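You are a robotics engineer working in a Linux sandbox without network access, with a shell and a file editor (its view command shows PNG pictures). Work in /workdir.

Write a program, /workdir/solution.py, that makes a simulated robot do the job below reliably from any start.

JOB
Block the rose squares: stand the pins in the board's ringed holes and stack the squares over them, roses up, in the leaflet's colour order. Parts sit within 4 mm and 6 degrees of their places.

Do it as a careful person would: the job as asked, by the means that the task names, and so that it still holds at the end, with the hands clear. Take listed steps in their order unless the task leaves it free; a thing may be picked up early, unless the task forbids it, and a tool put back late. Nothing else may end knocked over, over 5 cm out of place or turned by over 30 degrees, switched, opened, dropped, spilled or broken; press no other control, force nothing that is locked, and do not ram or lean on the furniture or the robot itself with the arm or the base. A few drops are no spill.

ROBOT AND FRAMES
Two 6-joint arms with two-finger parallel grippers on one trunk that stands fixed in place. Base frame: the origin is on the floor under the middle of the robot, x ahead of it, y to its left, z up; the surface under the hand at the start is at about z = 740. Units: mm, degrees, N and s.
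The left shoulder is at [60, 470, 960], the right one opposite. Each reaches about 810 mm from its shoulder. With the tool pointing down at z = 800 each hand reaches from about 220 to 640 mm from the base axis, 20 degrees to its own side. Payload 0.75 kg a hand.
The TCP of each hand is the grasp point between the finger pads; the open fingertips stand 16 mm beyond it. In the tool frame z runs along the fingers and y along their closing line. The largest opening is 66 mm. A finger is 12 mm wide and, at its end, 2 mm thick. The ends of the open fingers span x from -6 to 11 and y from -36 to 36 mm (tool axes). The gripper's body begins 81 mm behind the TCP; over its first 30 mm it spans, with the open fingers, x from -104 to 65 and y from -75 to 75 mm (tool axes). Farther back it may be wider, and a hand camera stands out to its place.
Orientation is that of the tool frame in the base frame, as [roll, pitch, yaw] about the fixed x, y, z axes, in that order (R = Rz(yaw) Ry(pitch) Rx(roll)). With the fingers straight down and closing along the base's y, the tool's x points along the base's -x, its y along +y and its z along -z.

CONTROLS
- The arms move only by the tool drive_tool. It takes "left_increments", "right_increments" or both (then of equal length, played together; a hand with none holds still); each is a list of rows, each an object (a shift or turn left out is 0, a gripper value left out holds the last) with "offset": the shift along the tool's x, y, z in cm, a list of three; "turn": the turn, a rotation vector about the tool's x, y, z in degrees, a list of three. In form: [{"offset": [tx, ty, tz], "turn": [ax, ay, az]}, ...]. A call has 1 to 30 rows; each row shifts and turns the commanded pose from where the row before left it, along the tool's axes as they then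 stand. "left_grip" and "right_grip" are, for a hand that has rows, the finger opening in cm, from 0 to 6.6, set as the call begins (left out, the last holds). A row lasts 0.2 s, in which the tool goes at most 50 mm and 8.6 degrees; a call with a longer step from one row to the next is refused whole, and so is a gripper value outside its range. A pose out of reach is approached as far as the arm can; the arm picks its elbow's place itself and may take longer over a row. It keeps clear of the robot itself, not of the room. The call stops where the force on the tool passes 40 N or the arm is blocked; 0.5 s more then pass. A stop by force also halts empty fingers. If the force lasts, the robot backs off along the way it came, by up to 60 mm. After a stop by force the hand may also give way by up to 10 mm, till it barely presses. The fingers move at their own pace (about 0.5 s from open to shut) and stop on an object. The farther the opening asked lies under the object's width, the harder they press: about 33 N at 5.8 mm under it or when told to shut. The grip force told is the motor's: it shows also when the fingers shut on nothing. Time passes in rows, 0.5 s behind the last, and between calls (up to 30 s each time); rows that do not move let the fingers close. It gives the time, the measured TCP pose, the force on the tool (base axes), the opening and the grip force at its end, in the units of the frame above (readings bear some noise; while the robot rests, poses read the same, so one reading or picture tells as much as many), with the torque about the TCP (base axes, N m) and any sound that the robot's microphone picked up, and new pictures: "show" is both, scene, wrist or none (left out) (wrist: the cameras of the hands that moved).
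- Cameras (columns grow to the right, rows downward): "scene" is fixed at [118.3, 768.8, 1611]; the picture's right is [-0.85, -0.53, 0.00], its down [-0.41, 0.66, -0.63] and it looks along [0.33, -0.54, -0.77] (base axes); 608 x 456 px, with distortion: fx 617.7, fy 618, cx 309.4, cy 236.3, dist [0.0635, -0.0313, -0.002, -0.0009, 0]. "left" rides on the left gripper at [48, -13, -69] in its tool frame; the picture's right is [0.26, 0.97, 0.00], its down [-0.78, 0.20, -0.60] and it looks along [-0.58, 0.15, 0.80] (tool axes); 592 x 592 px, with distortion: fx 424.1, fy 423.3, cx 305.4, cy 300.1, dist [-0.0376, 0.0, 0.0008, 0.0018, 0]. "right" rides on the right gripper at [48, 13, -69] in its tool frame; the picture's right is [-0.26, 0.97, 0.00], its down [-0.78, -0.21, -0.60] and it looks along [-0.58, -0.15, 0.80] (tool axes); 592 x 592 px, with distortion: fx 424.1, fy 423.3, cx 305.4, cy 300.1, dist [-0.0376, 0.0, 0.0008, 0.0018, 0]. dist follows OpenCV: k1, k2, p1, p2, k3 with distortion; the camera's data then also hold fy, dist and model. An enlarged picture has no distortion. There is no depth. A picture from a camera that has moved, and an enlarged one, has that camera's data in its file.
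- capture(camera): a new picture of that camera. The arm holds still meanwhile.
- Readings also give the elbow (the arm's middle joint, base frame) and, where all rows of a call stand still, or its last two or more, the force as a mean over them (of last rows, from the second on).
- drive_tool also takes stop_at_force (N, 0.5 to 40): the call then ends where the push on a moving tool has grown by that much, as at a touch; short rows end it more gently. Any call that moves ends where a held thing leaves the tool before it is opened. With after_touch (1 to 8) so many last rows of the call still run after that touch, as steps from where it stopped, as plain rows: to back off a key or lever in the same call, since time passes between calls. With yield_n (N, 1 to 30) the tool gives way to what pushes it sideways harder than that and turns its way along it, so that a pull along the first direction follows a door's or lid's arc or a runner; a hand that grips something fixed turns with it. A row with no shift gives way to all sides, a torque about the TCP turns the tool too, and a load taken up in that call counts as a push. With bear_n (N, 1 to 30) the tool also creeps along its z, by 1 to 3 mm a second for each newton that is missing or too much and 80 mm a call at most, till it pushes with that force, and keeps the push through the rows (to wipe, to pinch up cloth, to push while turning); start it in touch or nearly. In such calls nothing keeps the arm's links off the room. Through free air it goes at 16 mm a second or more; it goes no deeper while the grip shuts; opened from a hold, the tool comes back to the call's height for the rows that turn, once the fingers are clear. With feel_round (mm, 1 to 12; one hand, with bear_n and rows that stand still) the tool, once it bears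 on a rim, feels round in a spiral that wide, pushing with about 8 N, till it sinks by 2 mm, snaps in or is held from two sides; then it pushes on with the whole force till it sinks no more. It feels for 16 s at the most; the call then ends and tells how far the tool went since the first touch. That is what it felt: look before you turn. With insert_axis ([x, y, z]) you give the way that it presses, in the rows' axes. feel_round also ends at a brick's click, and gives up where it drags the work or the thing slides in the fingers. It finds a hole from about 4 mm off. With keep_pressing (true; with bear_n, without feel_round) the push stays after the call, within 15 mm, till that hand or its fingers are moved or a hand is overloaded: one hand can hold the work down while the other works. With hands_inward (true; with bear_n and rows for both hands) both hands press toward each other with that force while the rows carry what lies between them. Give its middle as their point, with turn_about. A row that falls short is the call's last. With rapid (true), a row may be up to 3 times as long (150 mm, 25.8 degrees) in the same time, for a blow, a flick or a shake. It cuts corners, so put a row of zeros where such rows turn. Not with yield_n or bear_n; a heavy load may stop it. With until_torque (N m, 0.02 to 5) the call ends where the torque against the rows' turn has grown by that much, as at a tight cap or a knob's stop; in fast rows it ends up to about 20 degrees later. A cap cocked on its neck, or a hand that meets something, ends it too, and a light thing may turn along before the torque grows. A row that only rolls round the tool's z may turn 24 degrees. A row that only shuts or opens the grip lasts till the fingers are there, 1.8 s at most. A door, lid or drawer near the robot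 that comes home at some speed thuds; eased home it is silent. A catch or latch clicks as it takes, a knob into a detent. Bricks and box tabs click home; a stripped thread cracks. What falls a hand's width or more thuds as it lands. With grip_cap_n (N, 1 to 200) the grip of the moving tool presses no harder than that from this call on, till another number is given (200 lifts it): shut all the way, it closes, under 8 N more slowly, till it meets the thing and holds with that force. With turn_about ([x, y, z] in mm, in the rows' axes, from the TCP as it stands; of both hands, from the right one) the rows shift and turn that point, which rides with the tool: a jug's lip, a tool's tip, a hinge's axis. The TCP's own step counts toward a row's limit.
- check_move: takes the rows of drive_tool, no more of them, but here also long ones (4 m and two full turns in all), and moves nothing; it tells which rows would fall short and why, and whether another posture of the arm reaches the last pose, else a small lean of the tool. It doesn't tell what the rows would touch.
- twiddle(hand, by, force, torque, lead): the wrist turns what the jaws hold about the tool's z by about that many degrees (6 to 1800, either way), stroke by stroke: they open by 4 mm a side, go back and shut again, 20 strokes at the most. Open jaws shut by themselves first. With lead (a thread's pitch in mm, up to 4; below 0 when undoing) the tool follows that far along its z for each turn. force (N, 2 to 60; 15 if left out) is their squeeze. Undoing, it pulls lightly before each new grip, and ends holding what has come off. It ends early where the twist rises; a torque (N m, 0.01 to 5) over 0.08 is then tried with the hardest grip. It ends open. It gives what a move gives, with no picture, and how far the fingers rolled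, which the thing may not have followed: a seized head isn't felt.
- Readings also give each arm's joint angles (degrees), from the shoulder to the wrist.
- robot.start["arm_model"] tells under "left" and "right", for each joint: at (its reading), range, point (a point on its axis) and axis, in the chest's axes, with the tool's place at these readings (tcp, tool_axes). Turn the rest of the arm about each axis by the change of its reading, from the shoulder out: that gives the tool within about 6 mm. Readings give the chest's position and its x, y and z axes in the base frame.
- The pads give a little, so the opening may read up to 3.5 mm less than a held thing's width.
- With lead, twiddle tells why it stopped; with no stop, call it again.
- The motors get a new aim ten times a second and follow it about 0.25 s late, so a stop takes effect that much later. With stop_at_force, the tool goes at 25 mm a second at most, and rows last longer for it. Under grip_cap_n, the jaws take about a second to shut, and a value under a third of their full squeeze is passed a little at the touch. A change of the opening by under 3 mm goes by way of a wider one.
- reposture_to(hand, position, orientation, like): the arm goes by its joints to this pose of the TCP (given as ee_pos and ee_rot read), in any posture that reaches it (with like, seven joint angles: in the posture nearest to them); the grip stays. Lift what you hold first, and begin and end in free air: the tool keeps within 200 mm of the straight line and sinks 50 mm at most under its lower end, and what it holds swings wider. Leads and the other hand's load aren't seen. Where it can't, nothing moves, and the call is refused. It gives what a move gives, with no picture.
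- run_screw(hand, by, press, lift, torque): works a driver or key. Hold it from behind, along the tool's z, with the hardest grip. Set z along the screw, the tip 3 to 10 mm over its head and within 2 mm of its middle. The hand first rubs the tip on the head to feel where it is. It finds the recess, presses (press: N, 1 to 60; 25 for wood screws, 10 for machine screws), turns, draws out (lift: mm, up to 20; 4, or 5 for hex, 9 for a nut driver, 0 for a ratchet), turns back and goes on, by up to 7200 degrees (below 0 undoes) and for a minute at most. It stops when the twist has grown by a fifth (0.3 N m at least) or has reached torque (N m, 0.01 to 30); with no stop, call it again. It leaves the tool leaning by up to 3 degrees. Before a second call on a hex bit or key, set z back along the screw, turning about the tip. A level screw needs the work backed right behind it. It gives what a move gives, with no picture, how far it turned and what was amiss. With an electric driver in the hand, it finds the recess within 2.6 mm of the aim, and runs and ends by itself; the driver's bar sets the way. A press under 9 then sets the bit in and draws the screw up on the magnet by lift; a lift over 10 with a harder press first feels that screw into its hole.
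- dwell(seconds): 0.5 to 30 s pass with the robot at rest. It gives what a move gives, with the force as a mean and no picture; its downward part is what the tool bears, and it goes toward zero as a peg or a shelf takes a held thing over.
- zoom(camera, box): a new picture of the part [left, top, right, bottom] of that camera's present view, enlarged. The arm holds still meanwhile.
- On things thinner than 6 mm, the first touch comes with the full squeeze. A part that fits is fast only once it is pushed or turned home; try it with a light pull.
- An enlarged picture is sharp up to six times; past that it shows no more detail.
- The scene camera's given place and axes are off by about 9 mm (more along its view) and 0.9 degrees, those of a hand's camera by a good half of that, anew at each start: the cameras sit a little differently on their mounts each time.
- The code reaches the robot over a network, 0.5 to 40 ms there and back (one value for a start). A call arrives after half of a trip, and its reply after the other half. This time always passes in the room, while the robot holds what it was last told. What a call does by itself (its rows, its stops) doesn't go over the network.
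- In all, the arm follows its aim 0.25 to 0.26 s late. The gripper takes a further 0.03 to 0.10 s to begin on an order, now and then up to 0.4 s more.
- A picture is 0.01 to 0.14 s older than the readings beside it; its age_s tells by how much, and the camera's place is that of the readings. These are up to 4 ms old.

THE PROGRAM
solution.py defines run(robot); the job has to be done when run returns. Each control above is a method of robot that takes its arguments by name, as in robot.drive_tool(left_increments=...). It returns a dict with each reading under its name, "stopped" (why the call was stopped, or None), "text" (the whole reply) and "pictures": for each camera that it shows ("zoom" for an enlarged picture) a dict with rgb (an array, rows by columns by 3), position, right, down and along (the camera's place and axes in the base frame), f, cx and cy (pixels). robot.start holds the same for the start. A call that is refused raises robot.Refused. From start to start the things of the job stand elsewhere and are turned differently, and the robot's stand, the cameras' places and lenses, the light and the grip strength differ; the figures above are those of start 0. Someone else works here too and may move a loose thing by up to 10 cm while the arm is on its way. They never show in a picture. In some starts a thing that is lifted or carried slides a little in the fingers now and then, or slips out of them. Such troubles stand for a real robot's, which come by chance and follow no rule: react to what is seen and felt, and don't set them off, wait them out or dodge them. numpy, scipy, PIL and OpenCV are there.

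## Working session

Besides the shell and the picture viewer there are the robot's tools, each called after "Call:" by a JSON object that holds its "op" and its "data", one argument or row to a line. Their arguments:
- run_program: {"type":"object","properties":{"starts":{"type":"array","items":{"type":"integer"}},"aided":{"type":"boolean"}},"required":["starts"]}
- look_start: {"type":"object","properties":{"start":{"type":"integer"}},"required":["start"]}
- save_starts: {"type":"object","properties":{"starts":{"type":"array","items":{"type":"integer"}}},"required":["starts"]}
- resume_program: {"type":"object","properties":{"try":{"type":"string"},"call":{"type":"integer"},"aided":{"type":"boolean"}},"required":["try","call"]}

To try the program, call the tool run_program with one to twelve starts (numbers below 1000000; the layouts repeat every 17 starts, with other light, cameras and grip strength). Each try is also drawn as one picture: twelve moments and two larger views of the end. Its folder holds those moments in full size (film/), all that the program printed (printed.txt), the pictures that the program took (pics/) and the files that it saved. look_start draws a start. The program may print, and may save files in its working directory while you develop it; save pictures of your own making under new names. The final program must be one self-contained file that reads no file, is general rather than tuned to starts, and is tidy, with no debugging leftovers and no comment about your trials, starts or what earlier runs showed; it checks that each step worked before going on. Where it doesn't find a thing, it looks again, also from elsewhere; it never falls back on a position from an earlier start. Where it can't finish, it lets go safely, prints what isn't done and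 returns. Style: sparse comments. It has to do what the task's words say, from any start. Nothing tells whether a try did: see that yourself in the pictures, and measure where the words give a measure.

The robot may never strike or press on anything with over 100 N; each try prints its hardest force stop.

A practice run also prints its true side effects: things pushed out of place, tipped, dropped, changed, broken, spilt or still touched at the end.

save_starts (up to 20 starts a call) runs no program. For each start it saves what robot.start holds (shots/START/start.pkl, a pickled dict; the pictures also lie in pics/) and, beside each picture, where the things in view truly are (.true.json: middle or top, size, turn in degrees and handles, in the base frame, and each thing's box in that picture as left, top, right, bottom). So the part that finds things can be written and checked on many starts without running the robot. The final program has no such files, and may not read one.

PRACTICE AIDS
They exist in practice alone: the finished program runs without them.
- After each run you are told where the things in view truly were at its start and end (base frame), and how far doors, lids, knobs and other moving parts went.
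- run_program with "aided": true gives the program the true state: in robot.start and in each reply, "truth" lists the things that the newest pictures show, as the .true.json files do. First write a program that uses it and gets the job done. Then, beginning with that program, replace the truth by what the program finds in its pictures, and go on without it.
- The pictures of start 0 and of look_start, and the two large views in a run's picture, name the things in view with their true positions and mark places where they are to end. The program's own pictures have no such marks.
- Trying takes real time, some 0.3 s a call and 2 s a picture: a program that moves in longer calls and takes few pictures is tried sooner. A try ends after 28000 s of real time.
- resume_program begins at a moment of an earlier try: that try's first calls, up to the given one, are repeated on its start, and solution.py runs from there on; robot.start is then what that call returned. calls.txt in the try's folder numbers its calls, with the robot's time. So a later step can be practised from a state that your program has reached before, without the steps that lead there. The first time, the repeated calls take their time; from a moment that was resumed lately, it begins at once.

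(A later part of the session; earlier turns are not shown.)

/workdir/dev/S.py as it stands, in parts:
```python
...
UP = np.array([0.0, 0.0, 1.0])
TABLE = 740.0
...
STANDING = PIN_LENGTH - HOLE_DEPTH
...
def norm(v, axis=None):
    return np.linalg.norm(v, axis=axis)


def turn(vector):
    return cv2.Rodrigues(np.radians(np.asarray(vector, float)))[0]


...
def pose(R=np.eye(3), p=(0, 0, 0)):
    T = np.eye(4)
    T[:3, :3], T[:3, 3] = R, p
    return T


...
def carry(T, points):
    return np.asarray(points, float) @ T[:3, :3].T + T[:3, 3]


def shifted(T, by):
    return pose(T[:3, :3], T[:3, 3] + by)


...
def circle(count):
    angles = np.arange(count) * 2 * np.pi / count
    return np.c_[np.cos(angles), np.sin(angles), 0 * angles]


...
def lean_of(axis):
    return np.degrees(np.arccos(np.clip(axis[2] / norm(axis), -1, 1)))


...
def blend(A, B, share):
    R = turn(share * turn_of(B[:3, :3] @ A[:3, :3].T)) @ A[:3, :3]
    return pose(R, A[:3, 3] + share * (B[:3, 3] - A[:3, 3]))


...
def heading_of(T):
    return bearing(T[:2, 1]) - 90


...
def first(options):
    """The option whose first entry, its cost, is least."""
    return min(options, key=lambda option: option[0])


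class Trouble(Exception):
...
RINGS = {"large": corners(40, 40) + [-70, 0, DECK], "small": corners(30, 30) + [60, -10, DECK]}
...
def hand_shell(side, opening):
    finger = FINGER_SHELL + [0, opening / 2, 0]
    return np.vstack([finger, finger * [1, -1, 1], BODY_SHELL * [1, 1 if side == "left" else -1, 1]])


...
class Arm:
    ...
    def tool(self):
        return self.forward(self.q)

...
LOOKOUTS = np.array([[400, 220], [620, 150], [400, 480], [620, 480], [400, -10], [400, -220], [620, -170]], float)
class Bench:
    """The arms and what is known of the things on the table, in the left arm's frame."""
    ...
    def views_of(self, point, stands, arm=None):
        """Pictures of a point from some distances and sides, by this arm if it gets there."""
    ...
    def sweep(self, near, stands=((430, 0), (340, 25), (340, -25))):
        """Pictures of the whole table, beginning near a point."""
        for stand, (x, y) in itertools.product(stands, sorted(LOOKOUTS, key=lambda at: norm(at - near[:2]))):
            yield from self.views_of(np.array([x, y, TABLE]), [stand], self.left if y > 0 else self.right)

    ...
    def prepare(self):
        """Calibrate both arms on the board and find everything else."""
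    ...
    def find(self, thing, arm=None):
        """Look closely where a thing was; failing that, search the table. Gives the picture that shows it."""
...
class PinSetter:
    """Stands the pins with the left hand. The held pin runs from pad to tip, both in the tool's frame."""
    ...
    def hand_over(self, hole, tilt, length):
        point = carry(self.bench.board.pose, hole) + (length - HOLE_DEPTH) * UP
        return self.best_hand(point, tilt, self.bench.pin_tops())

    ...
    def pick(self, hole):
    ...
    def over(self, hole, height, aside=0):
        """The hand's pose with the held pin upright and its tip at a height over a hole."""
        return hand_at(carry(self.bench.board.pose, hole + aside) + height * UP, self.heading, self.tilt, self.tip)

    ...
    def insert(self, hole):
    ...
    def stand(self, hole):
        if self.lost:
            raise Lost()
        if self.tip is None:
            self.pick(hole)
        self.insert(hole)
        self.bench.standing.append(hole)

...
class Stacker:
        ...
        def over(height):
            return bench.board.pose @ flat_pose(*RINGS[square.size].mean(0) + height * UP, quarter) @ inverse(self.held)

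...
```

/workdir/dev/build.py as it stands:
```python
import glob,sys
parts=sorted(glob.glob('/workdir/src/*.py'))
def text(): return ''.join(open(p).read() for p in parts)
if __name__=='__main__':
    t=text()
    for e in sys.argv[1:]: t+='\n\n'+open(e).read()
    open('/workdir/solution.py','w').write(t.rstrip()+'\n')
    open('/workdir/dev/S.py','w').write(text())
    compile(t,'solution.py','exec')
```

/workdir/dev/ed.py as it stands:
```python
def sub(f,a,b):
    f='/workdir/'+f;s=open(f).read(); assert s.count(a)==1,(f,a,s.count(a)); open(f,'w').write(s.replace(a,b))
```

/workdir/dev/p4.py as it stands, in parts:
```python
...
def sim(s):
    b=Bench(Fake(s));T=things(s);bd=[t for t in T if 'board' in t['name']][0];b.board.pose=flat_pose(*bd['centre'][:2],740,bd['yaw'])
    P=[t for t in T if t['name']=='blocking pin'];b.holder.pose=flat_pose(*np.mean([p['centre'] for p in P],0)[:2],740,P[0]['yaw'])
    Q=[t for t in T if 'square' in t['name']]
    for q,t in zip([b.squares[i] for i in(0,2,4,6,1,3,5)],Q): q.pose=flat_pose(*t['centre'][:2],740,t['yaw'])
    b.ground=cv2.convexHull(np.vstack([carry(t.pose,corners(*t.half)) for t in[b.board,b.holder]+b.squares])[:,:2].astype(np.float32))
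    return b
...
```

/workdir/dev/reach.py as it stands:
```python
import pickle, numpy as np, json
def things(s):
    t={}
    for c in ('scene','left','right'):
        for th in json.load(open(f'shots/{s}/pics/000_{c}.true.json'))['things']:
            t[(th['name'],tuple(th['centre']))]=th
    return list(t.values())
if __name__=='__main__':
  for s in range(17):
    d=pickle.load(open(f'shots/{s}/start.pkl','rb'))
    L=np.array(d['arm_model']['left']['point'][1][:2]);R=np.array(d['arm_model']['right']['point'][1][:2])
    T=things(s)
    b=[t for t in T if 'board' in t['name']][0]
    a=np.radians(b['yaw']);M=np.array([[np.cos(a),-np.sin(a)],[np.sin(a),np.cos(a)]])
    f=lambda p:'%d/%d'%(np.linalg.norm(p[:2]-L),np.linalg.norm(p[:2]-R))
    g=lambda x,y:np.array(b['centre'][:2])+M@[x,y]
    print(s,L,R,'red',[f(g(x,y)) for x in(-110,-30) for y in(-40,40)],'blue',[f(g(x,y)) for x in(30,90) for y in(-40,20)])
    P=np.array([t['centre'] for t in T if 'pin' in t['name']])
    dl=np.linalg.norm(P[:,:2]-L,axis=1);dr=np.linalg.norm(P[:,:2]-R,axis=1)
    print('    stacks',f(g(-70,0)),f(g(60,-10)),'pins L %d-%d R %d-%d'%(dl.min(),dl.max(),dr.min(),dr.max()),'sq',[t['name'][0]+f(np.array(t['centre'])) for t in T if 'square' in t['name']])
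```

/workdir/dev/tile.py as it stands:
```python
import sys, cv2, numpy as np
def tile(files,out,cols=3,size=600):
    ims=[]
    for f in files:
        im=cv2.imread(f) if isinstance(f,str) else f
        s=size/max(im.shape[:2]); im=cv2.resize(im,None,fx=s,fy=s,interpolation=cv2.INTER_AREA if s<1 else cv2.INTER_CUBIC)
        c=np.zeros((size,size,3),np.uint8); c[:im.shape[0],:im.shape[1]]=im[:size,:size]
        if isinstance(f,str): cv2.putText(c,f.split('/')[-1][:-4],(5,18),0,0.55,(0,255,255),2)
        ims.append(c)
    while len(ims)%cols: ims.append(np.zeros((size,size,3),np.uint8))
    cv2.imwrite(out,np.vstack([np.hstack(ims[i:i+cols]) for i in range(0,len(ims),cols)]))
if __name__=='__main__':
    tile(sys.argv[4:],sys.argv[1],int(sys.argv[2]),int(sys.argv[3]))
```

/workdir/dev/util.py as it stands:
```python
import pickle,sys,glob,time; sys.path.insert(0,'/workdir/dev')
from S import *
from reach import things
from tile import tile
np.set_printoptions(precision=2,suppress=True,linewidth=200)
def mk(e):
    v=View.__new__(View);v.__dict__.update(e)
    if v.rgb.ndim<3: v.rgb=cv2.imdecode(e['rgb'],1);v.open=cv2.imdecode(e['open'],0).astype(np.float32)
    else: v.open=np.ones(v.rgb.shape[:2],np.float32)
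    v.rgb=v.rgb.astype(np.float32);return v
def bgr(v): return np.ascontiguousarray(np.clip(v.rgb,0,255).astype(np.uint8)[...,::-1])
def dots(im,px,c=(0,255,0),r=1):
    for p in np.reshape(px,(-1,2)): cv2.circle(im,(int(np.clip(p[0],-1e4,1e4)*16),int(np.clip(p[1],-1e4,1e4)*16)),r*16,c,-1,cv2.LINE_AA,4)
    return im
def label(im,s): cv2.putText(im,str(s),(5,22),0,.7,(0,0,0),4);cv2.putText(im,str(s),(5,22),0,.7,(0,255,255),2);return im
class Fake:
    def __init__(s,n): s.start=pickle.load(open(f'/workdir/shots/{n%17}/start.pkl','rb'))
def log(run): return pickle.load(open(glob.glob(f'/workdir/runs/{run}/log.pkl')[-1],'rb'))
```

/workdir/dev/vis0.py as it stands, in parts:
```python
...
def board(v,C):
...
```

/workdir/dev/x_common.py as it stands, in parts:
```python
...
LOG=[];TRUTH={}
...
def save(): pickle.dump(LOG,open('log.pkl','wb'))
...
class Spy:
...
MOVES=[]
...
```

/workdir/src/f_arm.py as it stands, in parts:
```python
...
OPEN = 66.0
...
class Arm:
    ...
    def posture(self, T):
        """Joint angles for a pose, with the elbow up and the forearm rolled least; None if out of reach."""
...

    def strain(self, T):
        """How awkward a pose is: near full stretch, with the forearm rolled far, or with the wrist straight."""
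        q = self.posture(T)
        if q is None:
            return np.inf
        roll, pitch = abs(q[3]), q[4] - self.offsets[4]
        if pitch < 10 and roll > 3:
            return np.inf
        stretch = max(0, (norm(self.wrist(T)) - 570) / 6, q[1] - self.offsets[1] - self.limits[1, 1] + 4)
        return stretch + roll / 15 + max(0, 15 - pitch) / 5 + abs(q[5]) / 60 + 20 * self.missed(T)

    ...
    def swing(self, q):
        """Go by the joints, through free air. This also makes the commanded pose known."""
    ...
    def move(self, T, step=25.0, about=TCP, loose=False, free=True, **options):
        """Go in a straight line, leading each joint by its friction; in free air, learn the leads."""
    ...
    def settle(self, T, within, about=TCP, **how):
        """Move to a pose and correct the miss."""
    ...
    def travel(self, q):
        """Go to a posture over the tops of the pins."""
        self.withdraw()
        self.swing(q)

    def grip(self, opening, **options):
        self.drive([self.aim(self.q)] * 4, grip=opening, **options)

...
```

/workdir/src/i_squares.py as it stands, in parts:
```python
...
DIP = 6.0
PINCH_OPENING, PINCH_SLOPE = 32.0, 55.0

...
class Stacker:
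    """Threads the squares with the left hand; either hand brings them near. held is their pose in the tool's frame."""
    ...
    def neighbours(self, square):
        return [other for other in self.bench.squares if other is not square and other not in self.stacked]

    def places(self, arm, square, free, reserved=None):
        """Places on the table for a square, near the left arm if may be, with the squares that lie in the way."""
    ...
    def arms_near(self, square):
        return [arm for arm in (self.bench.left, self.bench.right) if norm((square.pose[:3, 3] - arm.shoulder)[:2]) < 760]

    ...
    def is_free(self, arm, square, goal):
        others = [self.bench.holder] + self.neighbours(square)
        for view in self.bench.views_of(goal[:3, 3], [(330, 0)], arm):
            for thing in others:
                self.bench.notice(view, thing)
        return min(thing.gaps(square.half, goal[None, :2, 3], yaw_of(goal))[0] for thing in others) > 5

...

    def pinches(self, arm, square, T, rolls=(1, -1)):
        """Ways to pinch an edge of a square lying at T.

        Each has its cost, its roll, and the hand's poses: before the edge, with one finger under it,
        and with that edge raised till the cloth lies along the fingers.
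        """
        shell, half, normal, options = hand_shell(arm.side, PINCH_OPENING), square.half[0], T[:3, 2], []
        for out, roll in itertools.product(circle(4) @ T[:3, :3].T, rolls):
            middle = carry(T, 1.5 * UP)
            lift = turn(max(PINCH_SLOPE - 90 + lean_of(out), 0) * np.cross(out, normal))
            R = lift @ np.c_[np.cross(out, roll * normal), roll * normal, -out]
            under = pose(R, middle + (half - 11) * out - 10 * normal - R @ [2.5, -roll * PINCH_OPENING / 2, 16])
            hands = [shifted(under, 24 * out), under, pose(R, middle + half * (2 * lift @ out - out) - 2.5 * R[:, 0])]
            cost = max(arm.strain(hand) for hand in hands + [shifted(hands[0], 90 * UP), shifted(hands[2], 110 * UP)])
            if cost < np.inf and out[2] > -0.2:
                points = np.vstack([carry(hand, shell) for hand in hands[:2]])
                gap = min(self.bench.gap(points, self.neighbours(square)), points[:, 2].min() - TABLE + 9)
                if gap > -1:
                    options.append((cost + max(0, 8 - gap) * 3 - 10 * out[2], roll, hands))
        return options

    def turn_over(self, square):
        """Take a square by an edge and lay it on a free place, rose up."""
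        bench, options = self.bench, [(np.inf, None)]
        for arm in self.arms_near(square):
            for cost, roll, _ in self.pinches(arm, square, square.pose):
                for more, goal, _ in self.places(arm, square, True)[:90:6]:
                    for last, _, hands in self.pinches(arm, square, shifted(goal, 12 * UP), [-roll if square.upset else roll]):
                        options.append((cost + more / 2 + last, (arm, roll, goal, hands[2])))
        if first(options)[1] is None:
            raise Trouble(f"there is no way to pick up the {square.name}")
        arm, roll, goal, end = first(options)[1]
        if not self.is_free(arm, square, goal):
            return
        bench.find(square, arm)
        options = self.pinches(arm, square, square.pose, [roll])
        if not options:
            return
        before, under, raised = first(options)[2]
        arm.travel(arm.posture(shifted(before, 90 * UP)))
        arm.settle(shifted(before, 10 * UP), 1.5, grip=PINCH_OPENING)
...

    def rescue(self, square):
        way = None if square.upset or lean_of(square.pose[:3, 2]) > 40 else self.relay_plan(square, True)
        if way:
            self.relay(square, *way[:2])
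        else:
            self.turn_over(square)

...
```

```bash
cd /workdir && python3 - <<'EOF'
import sys; sys.path.insert(0,'dev')
from ed import sub
sub('src/f_arm.py','''    def strain(self, T):
        """How awkward a pose is: near full stretch, with the forearm rolled far, or with the wrist straight."""
        q = self.posture(T)
        if q is None:
            return np.inf
        roll, pitch = abs(q[3]), q[4] - self.offsets[4]
''','''    def strain(self, T, flex=1):
        """How awkward a pose is: near full stretch, with the forearm rolled far, or the wrist not bent one way."""
        q = self.posture(T)
        if q is None:
            return np.inf
        roll, pitch = abs(q[3]), flex * (q[4] - self.offsets[4])
''')
s=open('src/i_squares.py').read()
a=s.index('    def pinches(');b=s.index('    def rescue(')
s=s[:a]+'''    def pinches(self, arm, square, T, rolls=(1, -1)):
        """Ways to pinch an edge of a square lying at T.

        Each has its cost, its roll, and the hand's poses: before the edge, with one finger under it,
        and where the shutting fingers raise that edge till the cloth lies along them.
        """
        shell, half, normal, options = hand_shell(arm.side, OPEN), square.half[0], T[:3, 2], []
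        for out, roll in itertools.product(circle(4) @ T[:3, :3].T, rolls):
            middle = carry(T, 1.5 * UP)
            lift = turn(max(PINCH_SLOPE - 90 + lean_of(out), 0) * np.cross(out, normal))
            R = lift @ np.c_[np.cross(out, roll * normal), roll * normal, -out]
            under = pose(R, middle + (half - 14) * out - 10.5 * normal - R @ [2.5, -roll * OPEN / 2, 16])
            hands = [shifted(under, 24 * out), under, pose(R, middle + half * (2 * lift @ out - out) - R @ [2.5, 0, -2])]
            way = hands + [shifted(hands[0], 110 * UP), shifted(hands[2], 160 * UP)]
            cost = min(max(arm.strain(hand, flex) for hand in way) for flex in (1, -1))
            if cost < np.inf and out[2] > -0.2:
                points = np.vstack([carry(hand, shell) for hand in hands[:2]])
                gap = min(self.bench.gap(points, self.neighbours(square)), points[:, 2].min() - TABLE + 9)
                if gap > -1:
                    options.append((cost + max(0, 8 - gap) * 3 - 10 * out[2], roll, hands))
        return options

    def turn_over(self, square):
        """Take a square by an edge and lay it on a free place, rose up."""
        bench, options = self.bench, [(np.inf, None)]
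        for arm in self.arms_near(square):
            picks = self.pinches(arm, square, square.pose)
            for more, goal, _ in self.places(arm, square, True)[:90:6] if picks else []:
                lays = self.pinches(arm, square, shifted(goal, 12 * UP))
                for (cost, roll, hands), (last, other, ends) in itertools.product(picks, lays):
                    if (roll != other) == square.upset:
                        swerve = norm(hands[2][:3, 2] - ends[2][:3, 2])
                        options.append((cost + more / 2 + last + 3 * swerve, (arm, roll, goal, ends[2])))
        if first(options)[1] is None:
            raise Trouble(f"there is no way to pick up the {square.name}")
        arm, roll, goal, end = first(options)[1]
        if not self.is_free(arm, square, goal):
            return
        bench.find(square, arm)
        options = self.pinches(arm, square, square.pose, [roll])
        if not options:
            return
        before, under, raised = first(options)[2]
        arm.travel(arm.posture(shifted(before, 110 * UP)))
        arm.settle(shifted(before, 10 * UP), 1.5, grip=OPEN)
        arm.settle(before, 1.0, step=4)
        arm.move(under, 4, free=False)
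        arm.move(raised, 4, free=False)
        arm.grip(0)
        if not arm.loaded:
            arm.unreached.append(under)
            raise Trouble(f"the fingers missed the {square.name}")
        arm.move(shifted(raised, 160 * UP), 10, free=False)
        arm.swing(arm.posture(shifted(end, 160 * UP)))
        arm.move(shifted(end, -10 * UP), 15)
        square.pose = goal
        arm.grip(OPEN)
        arm.move(shifted(arm.tool, end[:3, 2] * [-45, -45, 0]), 8)

'''+s[b:]
s=s.replace('PINCH_OPENING, PINCH_SLOPE = 32.0, 55.0','PINCH_SLOPE = 38.0')
open('src/i_squares.py','w').write(s)
EOF
python3 dev/build.py && cat dev/p4.py | head -40 && cat > dev/p7.py <<'EOF'
from p4 import *
for n in (12,6,0):
  b=sim(n);S=Stacker(b)
  for q in b.squares:
    T=shifted(q.pose,12*UP);t0=time.time()
    print(q.name,[[(round(c),r) for c,r,h in S.pinches(a,q,T)] for a in S.arms_near(q)],round(time.time()-t0,2))
EOF
python3 dev/p7.py
```

```text
from util import *
def sim(s):
    b=Bench(Fake(s));T=things(s);bd=[t for t in T if 'board' in t['name']][0];b.board.pose=flat_pose(*bd['centre'][:2],740,bd['yaw'])
    P=[t for t in T if t['name']=='blocking pin'];b.holder.pose=flat_pose(*np.mean([p['centre'] for p in P],0)[:2],740,P[0]['yaw'])
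    Q=[t for t in T if 'square' in t['name']]
    for q,t in zip([b.squares[i] for i in(0,2,4,6,1,3,5)],Q): q.pose=flat_pose(*t['centre'][:2],740,t['yaw'])
    b.ground=cv2.convexHull(np.vstack([carry(t.pose,corners(*t.half)) for t in[b.board,b.holder]+b.squares])[:,:2].astype(np.float32))
    return b
def tilt(h): return 180-lean_of(h[:3,2])
if __name__=='__main__':
  for s in eval(sys.argv[1]):
    b=sim(s);b.stocked=[];b.standing=list(RINGED);S=Stacker(b);o=['%2d'%s];t0=time.time()
    try:
        for q in b.squares:
            ways=S.placings(q)
            for _ in range(4):
                cost,_,way=S.plan(q.pose,ways)
                if cost<=ways[0][0]+8: break
                m=q;arm,goal,bl=S.relay_plan(q,False)
                if bl: r=Slab('p',q.half,0,None,None);r.pose=goal;m=bl[0];arm,goal,_=S.relay_plan(m,True,r)
                c,h,t=S.passing(arm,m,goal);o.append('[%s %s t%.0f c%.0f]'%(arm.side[0],m.name[:2],tilt(h),c));m.pose=goal
            o.append('%s t%d c%.0f'%(q.name[:2],way[1],cost));S.stacked.append(q)
    except Trouble as e: o.append(str(e))
    print(' '.join(o),'%.0fs'%(time.time()-t0),flush=True)
teal square [[(26, 1), (6, 1), (6, -1)]] 0.02
blue square [[(3, 1), (4, -1), (20, 1), (18, -1)]] 0.02
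yellow square [[(5, 1)], [(6, 1), (26, -1)]] 0.02
orange square [[(5, 1), (5, -1), (4, 1), (5, -1)]] 0.02
purple square [[(6, 1)]] 0.02
green square [[]] 0.01
pink square [[], [(5, 1), (6, -1), (5, 1), (28, -1)]] 0.03
teal square [[(6, 1), (4, -1)]] 0.02
blue square [[(4, 1), (5, -1), (6, 1), (5, -1)]] 0.03
yellow square [[(5, -1), (5, 1)]] 0.01
orange square [[(6, 1), (4, -1)]] 0.01
purple square [[]] 0.0
green square [[(4, 1)]] 0.01
pink square [[], [(6, 1), (8, -1)]] 0.02
teal square [[(5, 1), (5, -1), (4, 1), (5, -1)]] 0.02
blue square [[(6, 1), (5, -1), (4, 1), (5, -1)]] 0.02
yellow square [[(5, 1)], [(7, -1)]] 0.02
orange square [[(5, -1), (6, 1)]] 0.01
purple square [[(31, 1)]] 0.01
green square [[]] 0.0
pink square [[(4, 1)], [(8, 1), (6, -1)]] 0.02
```

```bash
cd /workdir && python3 dev/build.py dev/x_common.py dev/x9.py
```

```text
(no output)
```

Call:
{"op": "run_program", "data": {
  "starts": [12,1],
  "aided": true
}}

```text
start 12: the program ran to its end; ended at 338 s after 247 calls; force stops 0; side effects: none; picture: runs/029_start12/film.png
truly, at the start (base frame, mm): blocking board middle [523.0, 161.0, 752.0], turned -91.0 degrees; blocking pin middle [302.0, 142.0, 789.0], turned -66.0 degrees; blocking pin middle [335.0, 157.0, 789.0], turned -66.0 degrees; blocking pin middle [318.0, 106.0, 789.0], turned -66.0 degrees; blocking pin middle [351.0, 121.0, 789.0], turned -66.0 degrees; large rose square middle [337.0, 348.0, 747.0], turned -87.0 degrees; large rose square middle [525.0, -58.0, 747.0], turned -104.0 degrees; large rose square middle [542.0, 410.0, 747.0], turned -102.0 degrees; large rose square middle [340.0, -110.0, 747.0], turned -143.0 degrees; blocking pin middle [335.0, 69.0, 789.0], turned -66.0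 degrees; blocking pin middle [368.0, 84.0, 789.0], turned -66.0 degrees; blocking pin middle [351.0, 33.0, 789.0], turned -66.0 degrees; blocking pin middle [384.0, 48.0, 789.0], turned -66.0 degrees; small rose square middle [327.0, -248.0, 747.0], turned 177.0 degrees; small rose square middle [367.0, 500.0, 747.0], turned 101.0 degrees; small rose square middle [602.0, -200.0, 747.0], turned -136.0 degrees
truly, at the end (base frame, mm): blocking board middle [523.0, 161.0, 752.0], turned -91.0 degrees; blocking pin middle [302.0, 142.0, 789.0], turned -66.0 degrees; blocking pin middle [335.0, 157.0, 789.0], turned -66.0 degrees; blocking pin middle [318.0, 106.0, 789.0], turned -66.0 degrees; blocking pin middle [351.0, 121.0, 789.0], turned -66.0 degrees; large rose square middle [268.0, 273.0, 747.0], turned -26.0 degrees; large rose square middle [463.0, -32.0, 747.0], turned -89.0 degrees; large rose square middle [500.0, 382.0, 747.0], turned -28.0 degrees; large rose square middle [340.0, -110.0, 747.0], turned -143.0 degrees; blocking pin middle [335.0, 69.0, 789.0], turned -66.0 degrees; blocking pin middle [368.0, 84.0, 789.0], turned -66.0 degrees; blocking pin middle [351.0, 33.0, 789.0], turned -66.0 degrees; blocking pin middle [384.0, 48.0, 789.0], turned -66.0 degrees; small rose square middle [327.0, -248.0, 747.0], turned 177.0 degrees; small rose square middle [368.0, 418.0, 747.0], turned -180.0 degrees; small rose square middle [658.0, -257.0, 747.0], turned -29.0 degrees
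teal (moved teal square 25 [-72 -73]) | 26 [264 269 736] 0  ['[268, 273, 747] yaw -26.0 tilt 0 z [740.0, 755.0]'] 
yellow (moved yellow square 30 [-52 -15]) | 30 [462 -81 752] 1 UPSET ['[472, -74, 747] yaw -170.0 tilt 180 z [740.0, 755.0]'] (moved yellow square 33 [14  0]) | 33 [454 -40 737] 0  ['[463, -32, 747] yaw -89.0 tilt 0 z [740.0, 755.0]'] 
purple (moved purple square 37 [21 14]) | 37 [560 414 752] 1 UPSET ['[564, 424, 747] yaw -9.0 tilt 180 z [740.0, 755.0]'] | 40 [497 374 739] 0  ['[500, 382, 747] yaw -28.0 tilt 0 z [740.0, 755.0]'] 
green (moved green square 45 [ 56 -59]) | 46 [ 644 -268  736] 0  ['[658, -257, 747] yaw -29.0 tilt 0 z [740.0, 755.0]'] 
orange (moved orange square 50 [  1 -83]) | 51 [367 412 736] 0  ['[368, 418, 747] yaw -180.0 tilt 0 z [740.0, 755.0]']

start 1: the program crashed; ended at 166 s after 127 calls; force stops 0; side effects: blocking yellow is still touched; picture: runs/029_start1/film.png
truly, at the start (base frame, mm): blocking board middle [571.0, 190.0, 752.0], turned -85.0 degrees; blocking pin middle [367.0, 350.0, 789.0], turned -100.0 degrees; blocking pin middle [402.0, 344.0, 789.0], turned -100.0 degrees; blocking pin middle [359.0, 311.0, 789.0], turned -100.0 degrees; blocking pin middle [395.0, 304.0, 789.0], turned -100.0 degrees; large rose square middle [394.0, 464.0, 747.0], turned 98.0 degrees; large rose square middle [529.0, -19.0, 747.0], turned -171.0 degrees; large rose square middle [629.0, 443.0, 747.0], turned -76.0 degrees; large rose square middle [392.0, -2.0, 747.0], turned 71.0 degrees; blocking pin middle [352.0, 271.0, 789.0], turned -100.0 degrees; blocking pin middle [387.0, 265.0, 789.0], turned -100.0 degrees; blocking pin middle [345.0, 232.0, 789.0], turned -100.0 degrees; blocking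 pin middle [380.0, 226.0, 789.0], turned -100.0 degrees; small rose square middle [438.0, -166.0, 747.0], turned 121.0 degrees; small rose square middle [552.0, 599.0, 747.0], turned 36.0 degrees; small rose square middle [665.0, -163.0, 747.0], turned 90.0 degrees
truly, at the end (base frame, mm): blocking board middle [571.0, 190.0, 752.0], turned -85.0 degrees; blocking pin middle [367.0, 350.0, 789.0], turned -100.0 degrees; blocking pin middle [402.0, 344.0, 789.0], turned -100.0 degrees; blocking pin middle [359.0, 311.0, 789.0], turned -100.0 degrees; blocking pin middle [395.0, 304.0, 789.0], turned -100.0 degrees; large rose square middle [462.0, 424.0, 747.0], turned -16.0 degrees; large rose square middle [531.0, -19.0, 909.0], turned -171.0 degrees; large rose square middle [629.0, 443.0, 747.0], turned -76.0 degrees; large rose square middle [392.0, -2.0, 747.0], turned 71.0 degrees; blocking pin middle [352.0, 271.0, 789.0], turned -100.0 degrees; blocking pin middle [387.0, 265.0, 789.0], turned -100.0 degrees; blocking pin middle [345.0, 232.0, 789.0], turned -100.0 degrees; blocking pin middle [380.0, 226.0, 789.0], turned -100.0 degrees; small rose square middle [438.0, -166.0, 747.0], turned 121.0 degrees; small rose square middle [552.0, 599.0, 747.0], turned 36.0 degrees; small rose square middle [665.0, -163.0, 747.0], turned 90.0 degrees
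teal (slid 21 [4 0 1] [0 0 0]) | 22 [401 472 752] 1 UPSET ['[406, 473, 747] yaw 170.0 tilt 180 z [740.0, 755.0]'] | 25 [459 423 739] 0  ['[462, 424, 747] yaw -16.0 tilt 0 z [740.0, 755.0]'] 
yellow Traceback (most recent call last):
  File "<frozen runpy>", line 203, in _run_module_as_main
  File "<frozen runpy>", line 88, in _run_code
  File "solution.py", line 1735, in run
    try: toss(s,q,arm,165,70);attempt(lambda:mend(s,q),s.recover,2)
         ~~~~^^^^^^^^^^^^^^^^
  File "solution.py", line 1721, in toss
    arm.rise(130);arm.swing(arm.posture(shifted(T,60*UP)));arm.move(T)
                  ~~~~~~~~~^^^^^^^^^^^^^^^^^^^^^^^^^^^^^^^
  File "solution.py", line 759, in swing
    raise Trouble(f"the {self.side} arm found no way") from None
<run_path>.Trouble: the right arm found no way
```

```bash
cd /workdir
cat > dev/x11.py <<'EOF'
def lying(r): return [(np.round(t['centre']).astype(int).tolist(),round(t['yaw']),round(t['tilt']),t['foot_top_z']) for t in r.truth if t['name']=='blocking pin' and t['tilt']>8]
def run(robot):
    robot=SPY[0]=Spy(robot);b=B[0]=Bench(robot)
    try:
        b.prepare();p=P[0]=PinSetter(b);TAG[0]='pin';arm=b.left
        holes=[h for k in RINGS for h in sorted(RINGS[k],key=lambda h:-norm(carry(b.board.pose,h)-b.left.shoulder))]
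        for h in holes[:2]: p.stand(h)
        for h,f,z in zip(holes[2:],(0,.3,.6,.8,1,1),(0,0,0,0,0,40)):
            TAG[0]='pin';p.pick(h);p.heading=heading_of(p.hand_over(h,p.tilt,norm(p.tip-p.pad))[1])
            arm.move(blend(arm.tool,p.over(h,STANDING+15-z),f),step=35)
            arm.grip(7);arm.grip(20);at=arm.tool[:3,3]*[1,1,0]+TABLE*UP;p.tip=None;TAG[0]='drop'
            for v in b.views_of(at,[(300,25),(300,-25)],arm): pass
        TAG[0]='after'
        for v in b.sweep(LOOKOUTS[0],[(340,0)]): pass
        print(sorted({str(x) for e in LOG[-9:] for x in lying(type('r',(),dict(truth=e['truth'])))}))
    finally: save();pickle.dump(MOVES,open('moves.pkl','wb'))
EOF
python3 dev/build.py dev/x_common.py dev/x11.py
```

```text
(no output)
```

Call:
{"op": "run_program", "data": {
  "starts": [3,7,10],
  "aided": true
}}

```text
start 3: the program ran to its end; ended at 386 s after 323 calls; force stops 0; side effects: none; picture: runs/030_start3/film.png
truly, at the start (base frame, mm): blocking board middle [535.0, 111.0, 752.0], turned -74.0 degrees; blocking pin middle [310.0, 141.0, 789.0], turned -78.0 degrees; blocking pin middle [346.0, 149.0, 789.0], turned -78.0 degrees; blocking pin middle [319.0, 102.0, 789.0], turned -78.0 degrees; blocking pin middle [354.0, 109.0, 789.0], turned -78.0 degrees; large rose square middle [356.0, 358.0, 747.0], turned -75.0 degrees; large rose square middle [610.0, -121.0, 747.0], turned -173.0 degrees; large rose square middle [559.0, 349.0, 747.0], turned 18.0 degrees; large rose square middle [388.0, -119.0, 747.0], turned 97.0 degrees; blocking pin middle [327.0, 63.0, 789.0], turned -78.0 degrees; blocking pin middle [362.0, 70.0, 789.0], turned -78.0 degrees; blocking pin middle [335.0, 24.0,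 789.0], turned -78.0 degrees; blocking pin middle [370.0, 31.0, 789.0], turned -78.0 degrees; small rose square middle [360.0, -262.0, 747.0], turned -164.0 degrees; small rose square middle [446.0, 506.0, 747.0], turned 27.0 degrees; small rose square middle [519.0, -282.0, 747.0], turned 72.0 degrees
truly, at the end (base frame, mm): blocking board middle [535.0, 111.0, 752.0], turned -74.0 degrees; blocking pin middle [311.0, 143.0, 766.0], turned 12.0 degrees; blocking pin middle [364.0, 183.0, 742.0], turned -154.0 degrees; large rose square middle [356.0, 358.0, 747.0], turned -75.0 degrees; large rose square middle [610.0, -121.0, 747.0], turned -173.0 degrees; large rose square middle [559.0, 349.0, 747.0], turned 18.0 degrees; blocking pin middle [426.0, 63.0, 742.0], turned -168.0 degrees; small rose square middle [360.0, -262.0, 747.0], turned -164.0 degrees; small rose square middle [446.0, 506.0, 747.0], turned 27.0 degrees; small rose square middle [519.0, -282.0, 747.0], turned 72.0 degrees; mobile spiral middle [549.0, -382.0, 754.0], turned -90.0 degrees; mobile spiral middle [549.0, -448.0, 754.0], turned -90.0 degrees; mobile spiral middle [369.0, -382.0, 754.0], turned -90.0 degrees; mobile spiral middle [369.0, -448.0, 754.0], turned -90.0 degrees; mobile spiral middle [549.0, -514.0, 754.0], turned -90.0 degrees; pin block middle [342.0, 85.0, 752.0], turned -78.0 degrees
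['([311, 143, 766], 12, 90, [763.0, 769.0])', '([364, 183, 742], -154, 90, [739.0, 745.0])', '([426, 63, 742], -168, 90, [739.0, 745.0])', '([450, -5, 742], -34, 90, [739.0, 745.0])', '([545, 85, 799], -63, 27, [760.0, 839.0])']

start 7: the program ran to its end; ended at 384 s after 337 calls; force stops 0; side effects: none; picture: runs/030_start7/film.png
truly, at the start (base frame, mm): blocking board middle [498.0, 196.0, 752.0], turned 81.0 degrees; blocking pin middle [322.0, 230.0, 789.0], turned -96.0 degrees; blocking pin middle [358.0, 227.0, 789.0], turned -96.0 degrees; blocking pin middle [318.0, 190.0, 789.0], turned -96.0 degrees; blocking pin middle [354.0, 187.0, 789.0], turned -96.0 degrees; large rose square middle [318.0, 447.0, 747.0], turned -70.0 degrees; large rose square middle [490.0, -31.0, 747.0], turned 13.0 degrees; large rose square middle [554.0, 424.0, 747.0], turned 88.0 degrees; large rose square middle [360.0, -92.0, 747.0], turned 88.0 degrees; blocking pin middle [314.0, 151.0, 789.0], turned -96.0 degrees; blocking pin middle [350.0, 147.0, 789.0], turned -96.0 degrees; blocking pin middle [310.0, 111.0, 789.0], turned -96.0 degrees; blocking pin middle [346.0, 107.0, 789.0], turned -96.0 degrees; small rose square middle [382.0, -232.0, 747.0], turned -173.0 degrees; small rose square middle [441.0, 510.0, 747.0], turned -95.0 degrees; small rose square middle [598.0, -206.0, 747.0], turned -71.0 degrees
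truly, at the end (base frame, mm): blocking board middle [498.0, 196.0, 752.0], turned 81.0 degrees; blocking pin middle [521.0, 81.0, 789.0], turned -91.0 degrees; blocking pin middle [319.0, 233.0, 766.0], turned -99.0 degrees; blocking pin middle [533.0, 160.0, 789.0], turned -81.0 degrees; blocking pin middle [400.0, 207.0, 742.0], turned 168.0 degrees; large rose square middle [318.0, 447.0, 747.0], turned -70.0 degrees; large rose square middle [490.0, -31.0, 747.0], turned 13.0 degrees; large rose square middle [554.0, 424.0, 747.0], turned 88.0 degrees; large rose square middle [360.0, -92.0, 747.0], turned 88.0 degrees; blocking pin middle [348.0, 195.0, 769.0], turned 13.0 degrees; blocking pin middle [455.0, 257.0, 767.0], turned -99.0 degrees; blocking pin middle [446.0, 210.0, 767.0], turned 120.0 degrees; blocking pin middle [513.0, 306.0, 767.0], turned 96.0 degrees; small rose square middle [382.0, -232.0, 747.0], turned -173.0 degrees; small rose square middle [441.0, 510.0, 747.0], turned -95.0 degrees; small rose square middle [598.0, -206.0, 747.0], turned -71.0 degrees
['([319, 233, 766], -99, 90, [763.0, 769.0])', '([348, 195, 769], 13, 86, [763.0, 775.0])', '([400, 207, 742], 168, 90, [739.0, 746.0])', '([446, 210, 767], 120, 90, [764.0, 770.0])', '([455, 257, 767], -99, 90, [764.0, 771.0])', '([513, 306, 767], 96, 90, [764.0, 770.0])']

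start 10: the program ran to its end; ended at 378 s after 321 calls; force stops 0; side effects: none; picture: runs/030_start10/film.png
truly, at the start (base frame, mm): blocking board middle [536.0, 219.0, 752.0], turned -81.0 degrees; blocking pin middle [292.0, 249.0, 789.0], turned -91.0 degrees; blocking pin middle [328.0, 249.0, 789.0], turned -91.0 degrees; blocking pin middle [291.0, 209.0, 789.0], turned -91.0 degrees; blocking pin middle [327.0, 209.0, 789.0], turned -91.0 degrees; large rose square middle [354.0, 367.0, 747.0], turned -64.0 degrees; large rose square middle [574.0, -30.0, 747.0], turned -72.0 degrees; large rose square middle [685.0, 478.0, 747.0], turned -179.0 degrees; large rose square middle [385.0, -16.0, 747.0], turned 27.0 degrees; blocking pin middle [290.0, 169.0, 789.0], turned -91.0 degrees; blocking pin middle [326.0, 169.0, 789.0], turned -91.0 degrees; blocking pin middle [289.0, 129.0, 789.0], turned -91.0 degrees; blocking pin middle [325.0, 129.0, 789.0], turned -91.0 degrees; small rose square middle [372.0, -185.0, 747.0], turned -53.0 degrees; small rose square middle [425.0, 491.0, 747.0], turned -88.0 degrees; small rose square middle [626.0, -180.0, 747.0], turned -23.0 degrees
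truly, at the end (base frame, mm): blocking board middle [536.0, 219.0, 752.0], turned -81.0 degrees; blocking pin middle [558.0, 333.0, 790.0], turned -65.0 degrees; blocking pin middle [297.0, 161.0, 766.0], turned -172.0 degrees; blocking pin middle [416.0, 214.0, 742.0], turned -123.0 degrees; large rose square middle [354.0, 367.0, 747.0], turned -64.0 degrees; large rose square middle [574.0, -30.0, 747.0], turned -72.0 degrees; large rose square middle [685.0, 478.0, 747.0], turned -179.0 degrees; large rose square middle [385.0, -16.0, 747.0], turned 27.0 degrees; blocking pin middle [443.0, 118.0, 757.0], turned -93.0 degrees; blocking pin middle [572.0, 169.0, 767.0], turned -109.0 degrees; blocking pin middle [512.0, 226.0, 767.0], turned 167.0 degrees; small rose square middle [372.0, -185.0, 747.0], turned -53.0 degrees; small rose square middle [425.0, 491.0, 747.0], turned -88.0 degrees; small rose square middle [626.0, -180.0, 747.0], turned -23.0 degrees; mobile spiral middle [549.0, -282.0, 754.0], turned -90.0 degrees; mobile spiral middle [549.0, -348.0, 754.0], turned -90.0 degrees
['([297, 161, 766], -172, 90, [763.0, 769.0])', '([416, 214, 742], -123, 90, [739.0, 746.0])', '([443, 118, 757], -93, 69, [738.0, 775.0])', '([512, 226, 767], 167, 90, [764.0, 770.0])', '([537, 130, 767], -78, 90, [764.0, 770.0])', '([572, 169, 767], -109, 90, [764.0, 771.0])']
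```

```bash
cd /workdir && python3 - <<'EOF'
import sys;sys.path.insert(0,'dev')
from util import *
ims=[]
for r in ('030_start3','030_start7','030_start10'):
    L=log(r);idx=[i for i,e in enumerate(L) if e['tag']=='drop'];print(r,idx,[i for i,e in enumerate(L) if e['tag']=='after'])
    for i in (idx[-5],idx[-1]): ims.append(label(bgr(mk(L[i])),'%s %d'%(r,i)))
print([t for t in L[idx[-1]]['truth'] if t['name']=='blocking pin'][:3])
tile(ims,'dev/t.png',3,592)
EOF
```

```text
030_start3 [39, 40, 44, 45, 49, 50, 54, 55, 59, 60, 64, 65] [66, 67, 68, 69, 70, 71, 72]
030_start7 [45, 46, 50, 51, 55, 56, 60, 61, 65, 66, 70, 71] [72, 73, 74, 75, 76, 77, 78]
030_start10 [39, 40, 44, 45, 49, 50, 54, 55, 59, 60, 64, 65] [66, 67, 68, 69, 70, 71, 72]
[{'name': 'blocking pin', 'centre': [570.0, 254.0, 789.0], 'size': [5.0, 5.0, 85.0], 'yaw': -70.0, 'tilt': 0, 'foot_top_z': [747.0, 832.0]}, {'name': 'blocking pin', 'centre': [558.0, 333.0, 790.0], 'size': [5.0, 5.0, 85.0], 'yaw': -65.0, 'tilt': 2, 'foot_top_z': [747.0, 832.0]}, {'name': 'blocking pin', 'centre': [297.0, 161.0, 766.0], 'size': [5.0, 5.0, 85.0], 'yaw': -172.0, 'tilt': 90, 'foot_top_z': [763.0, 769.0]}]
```

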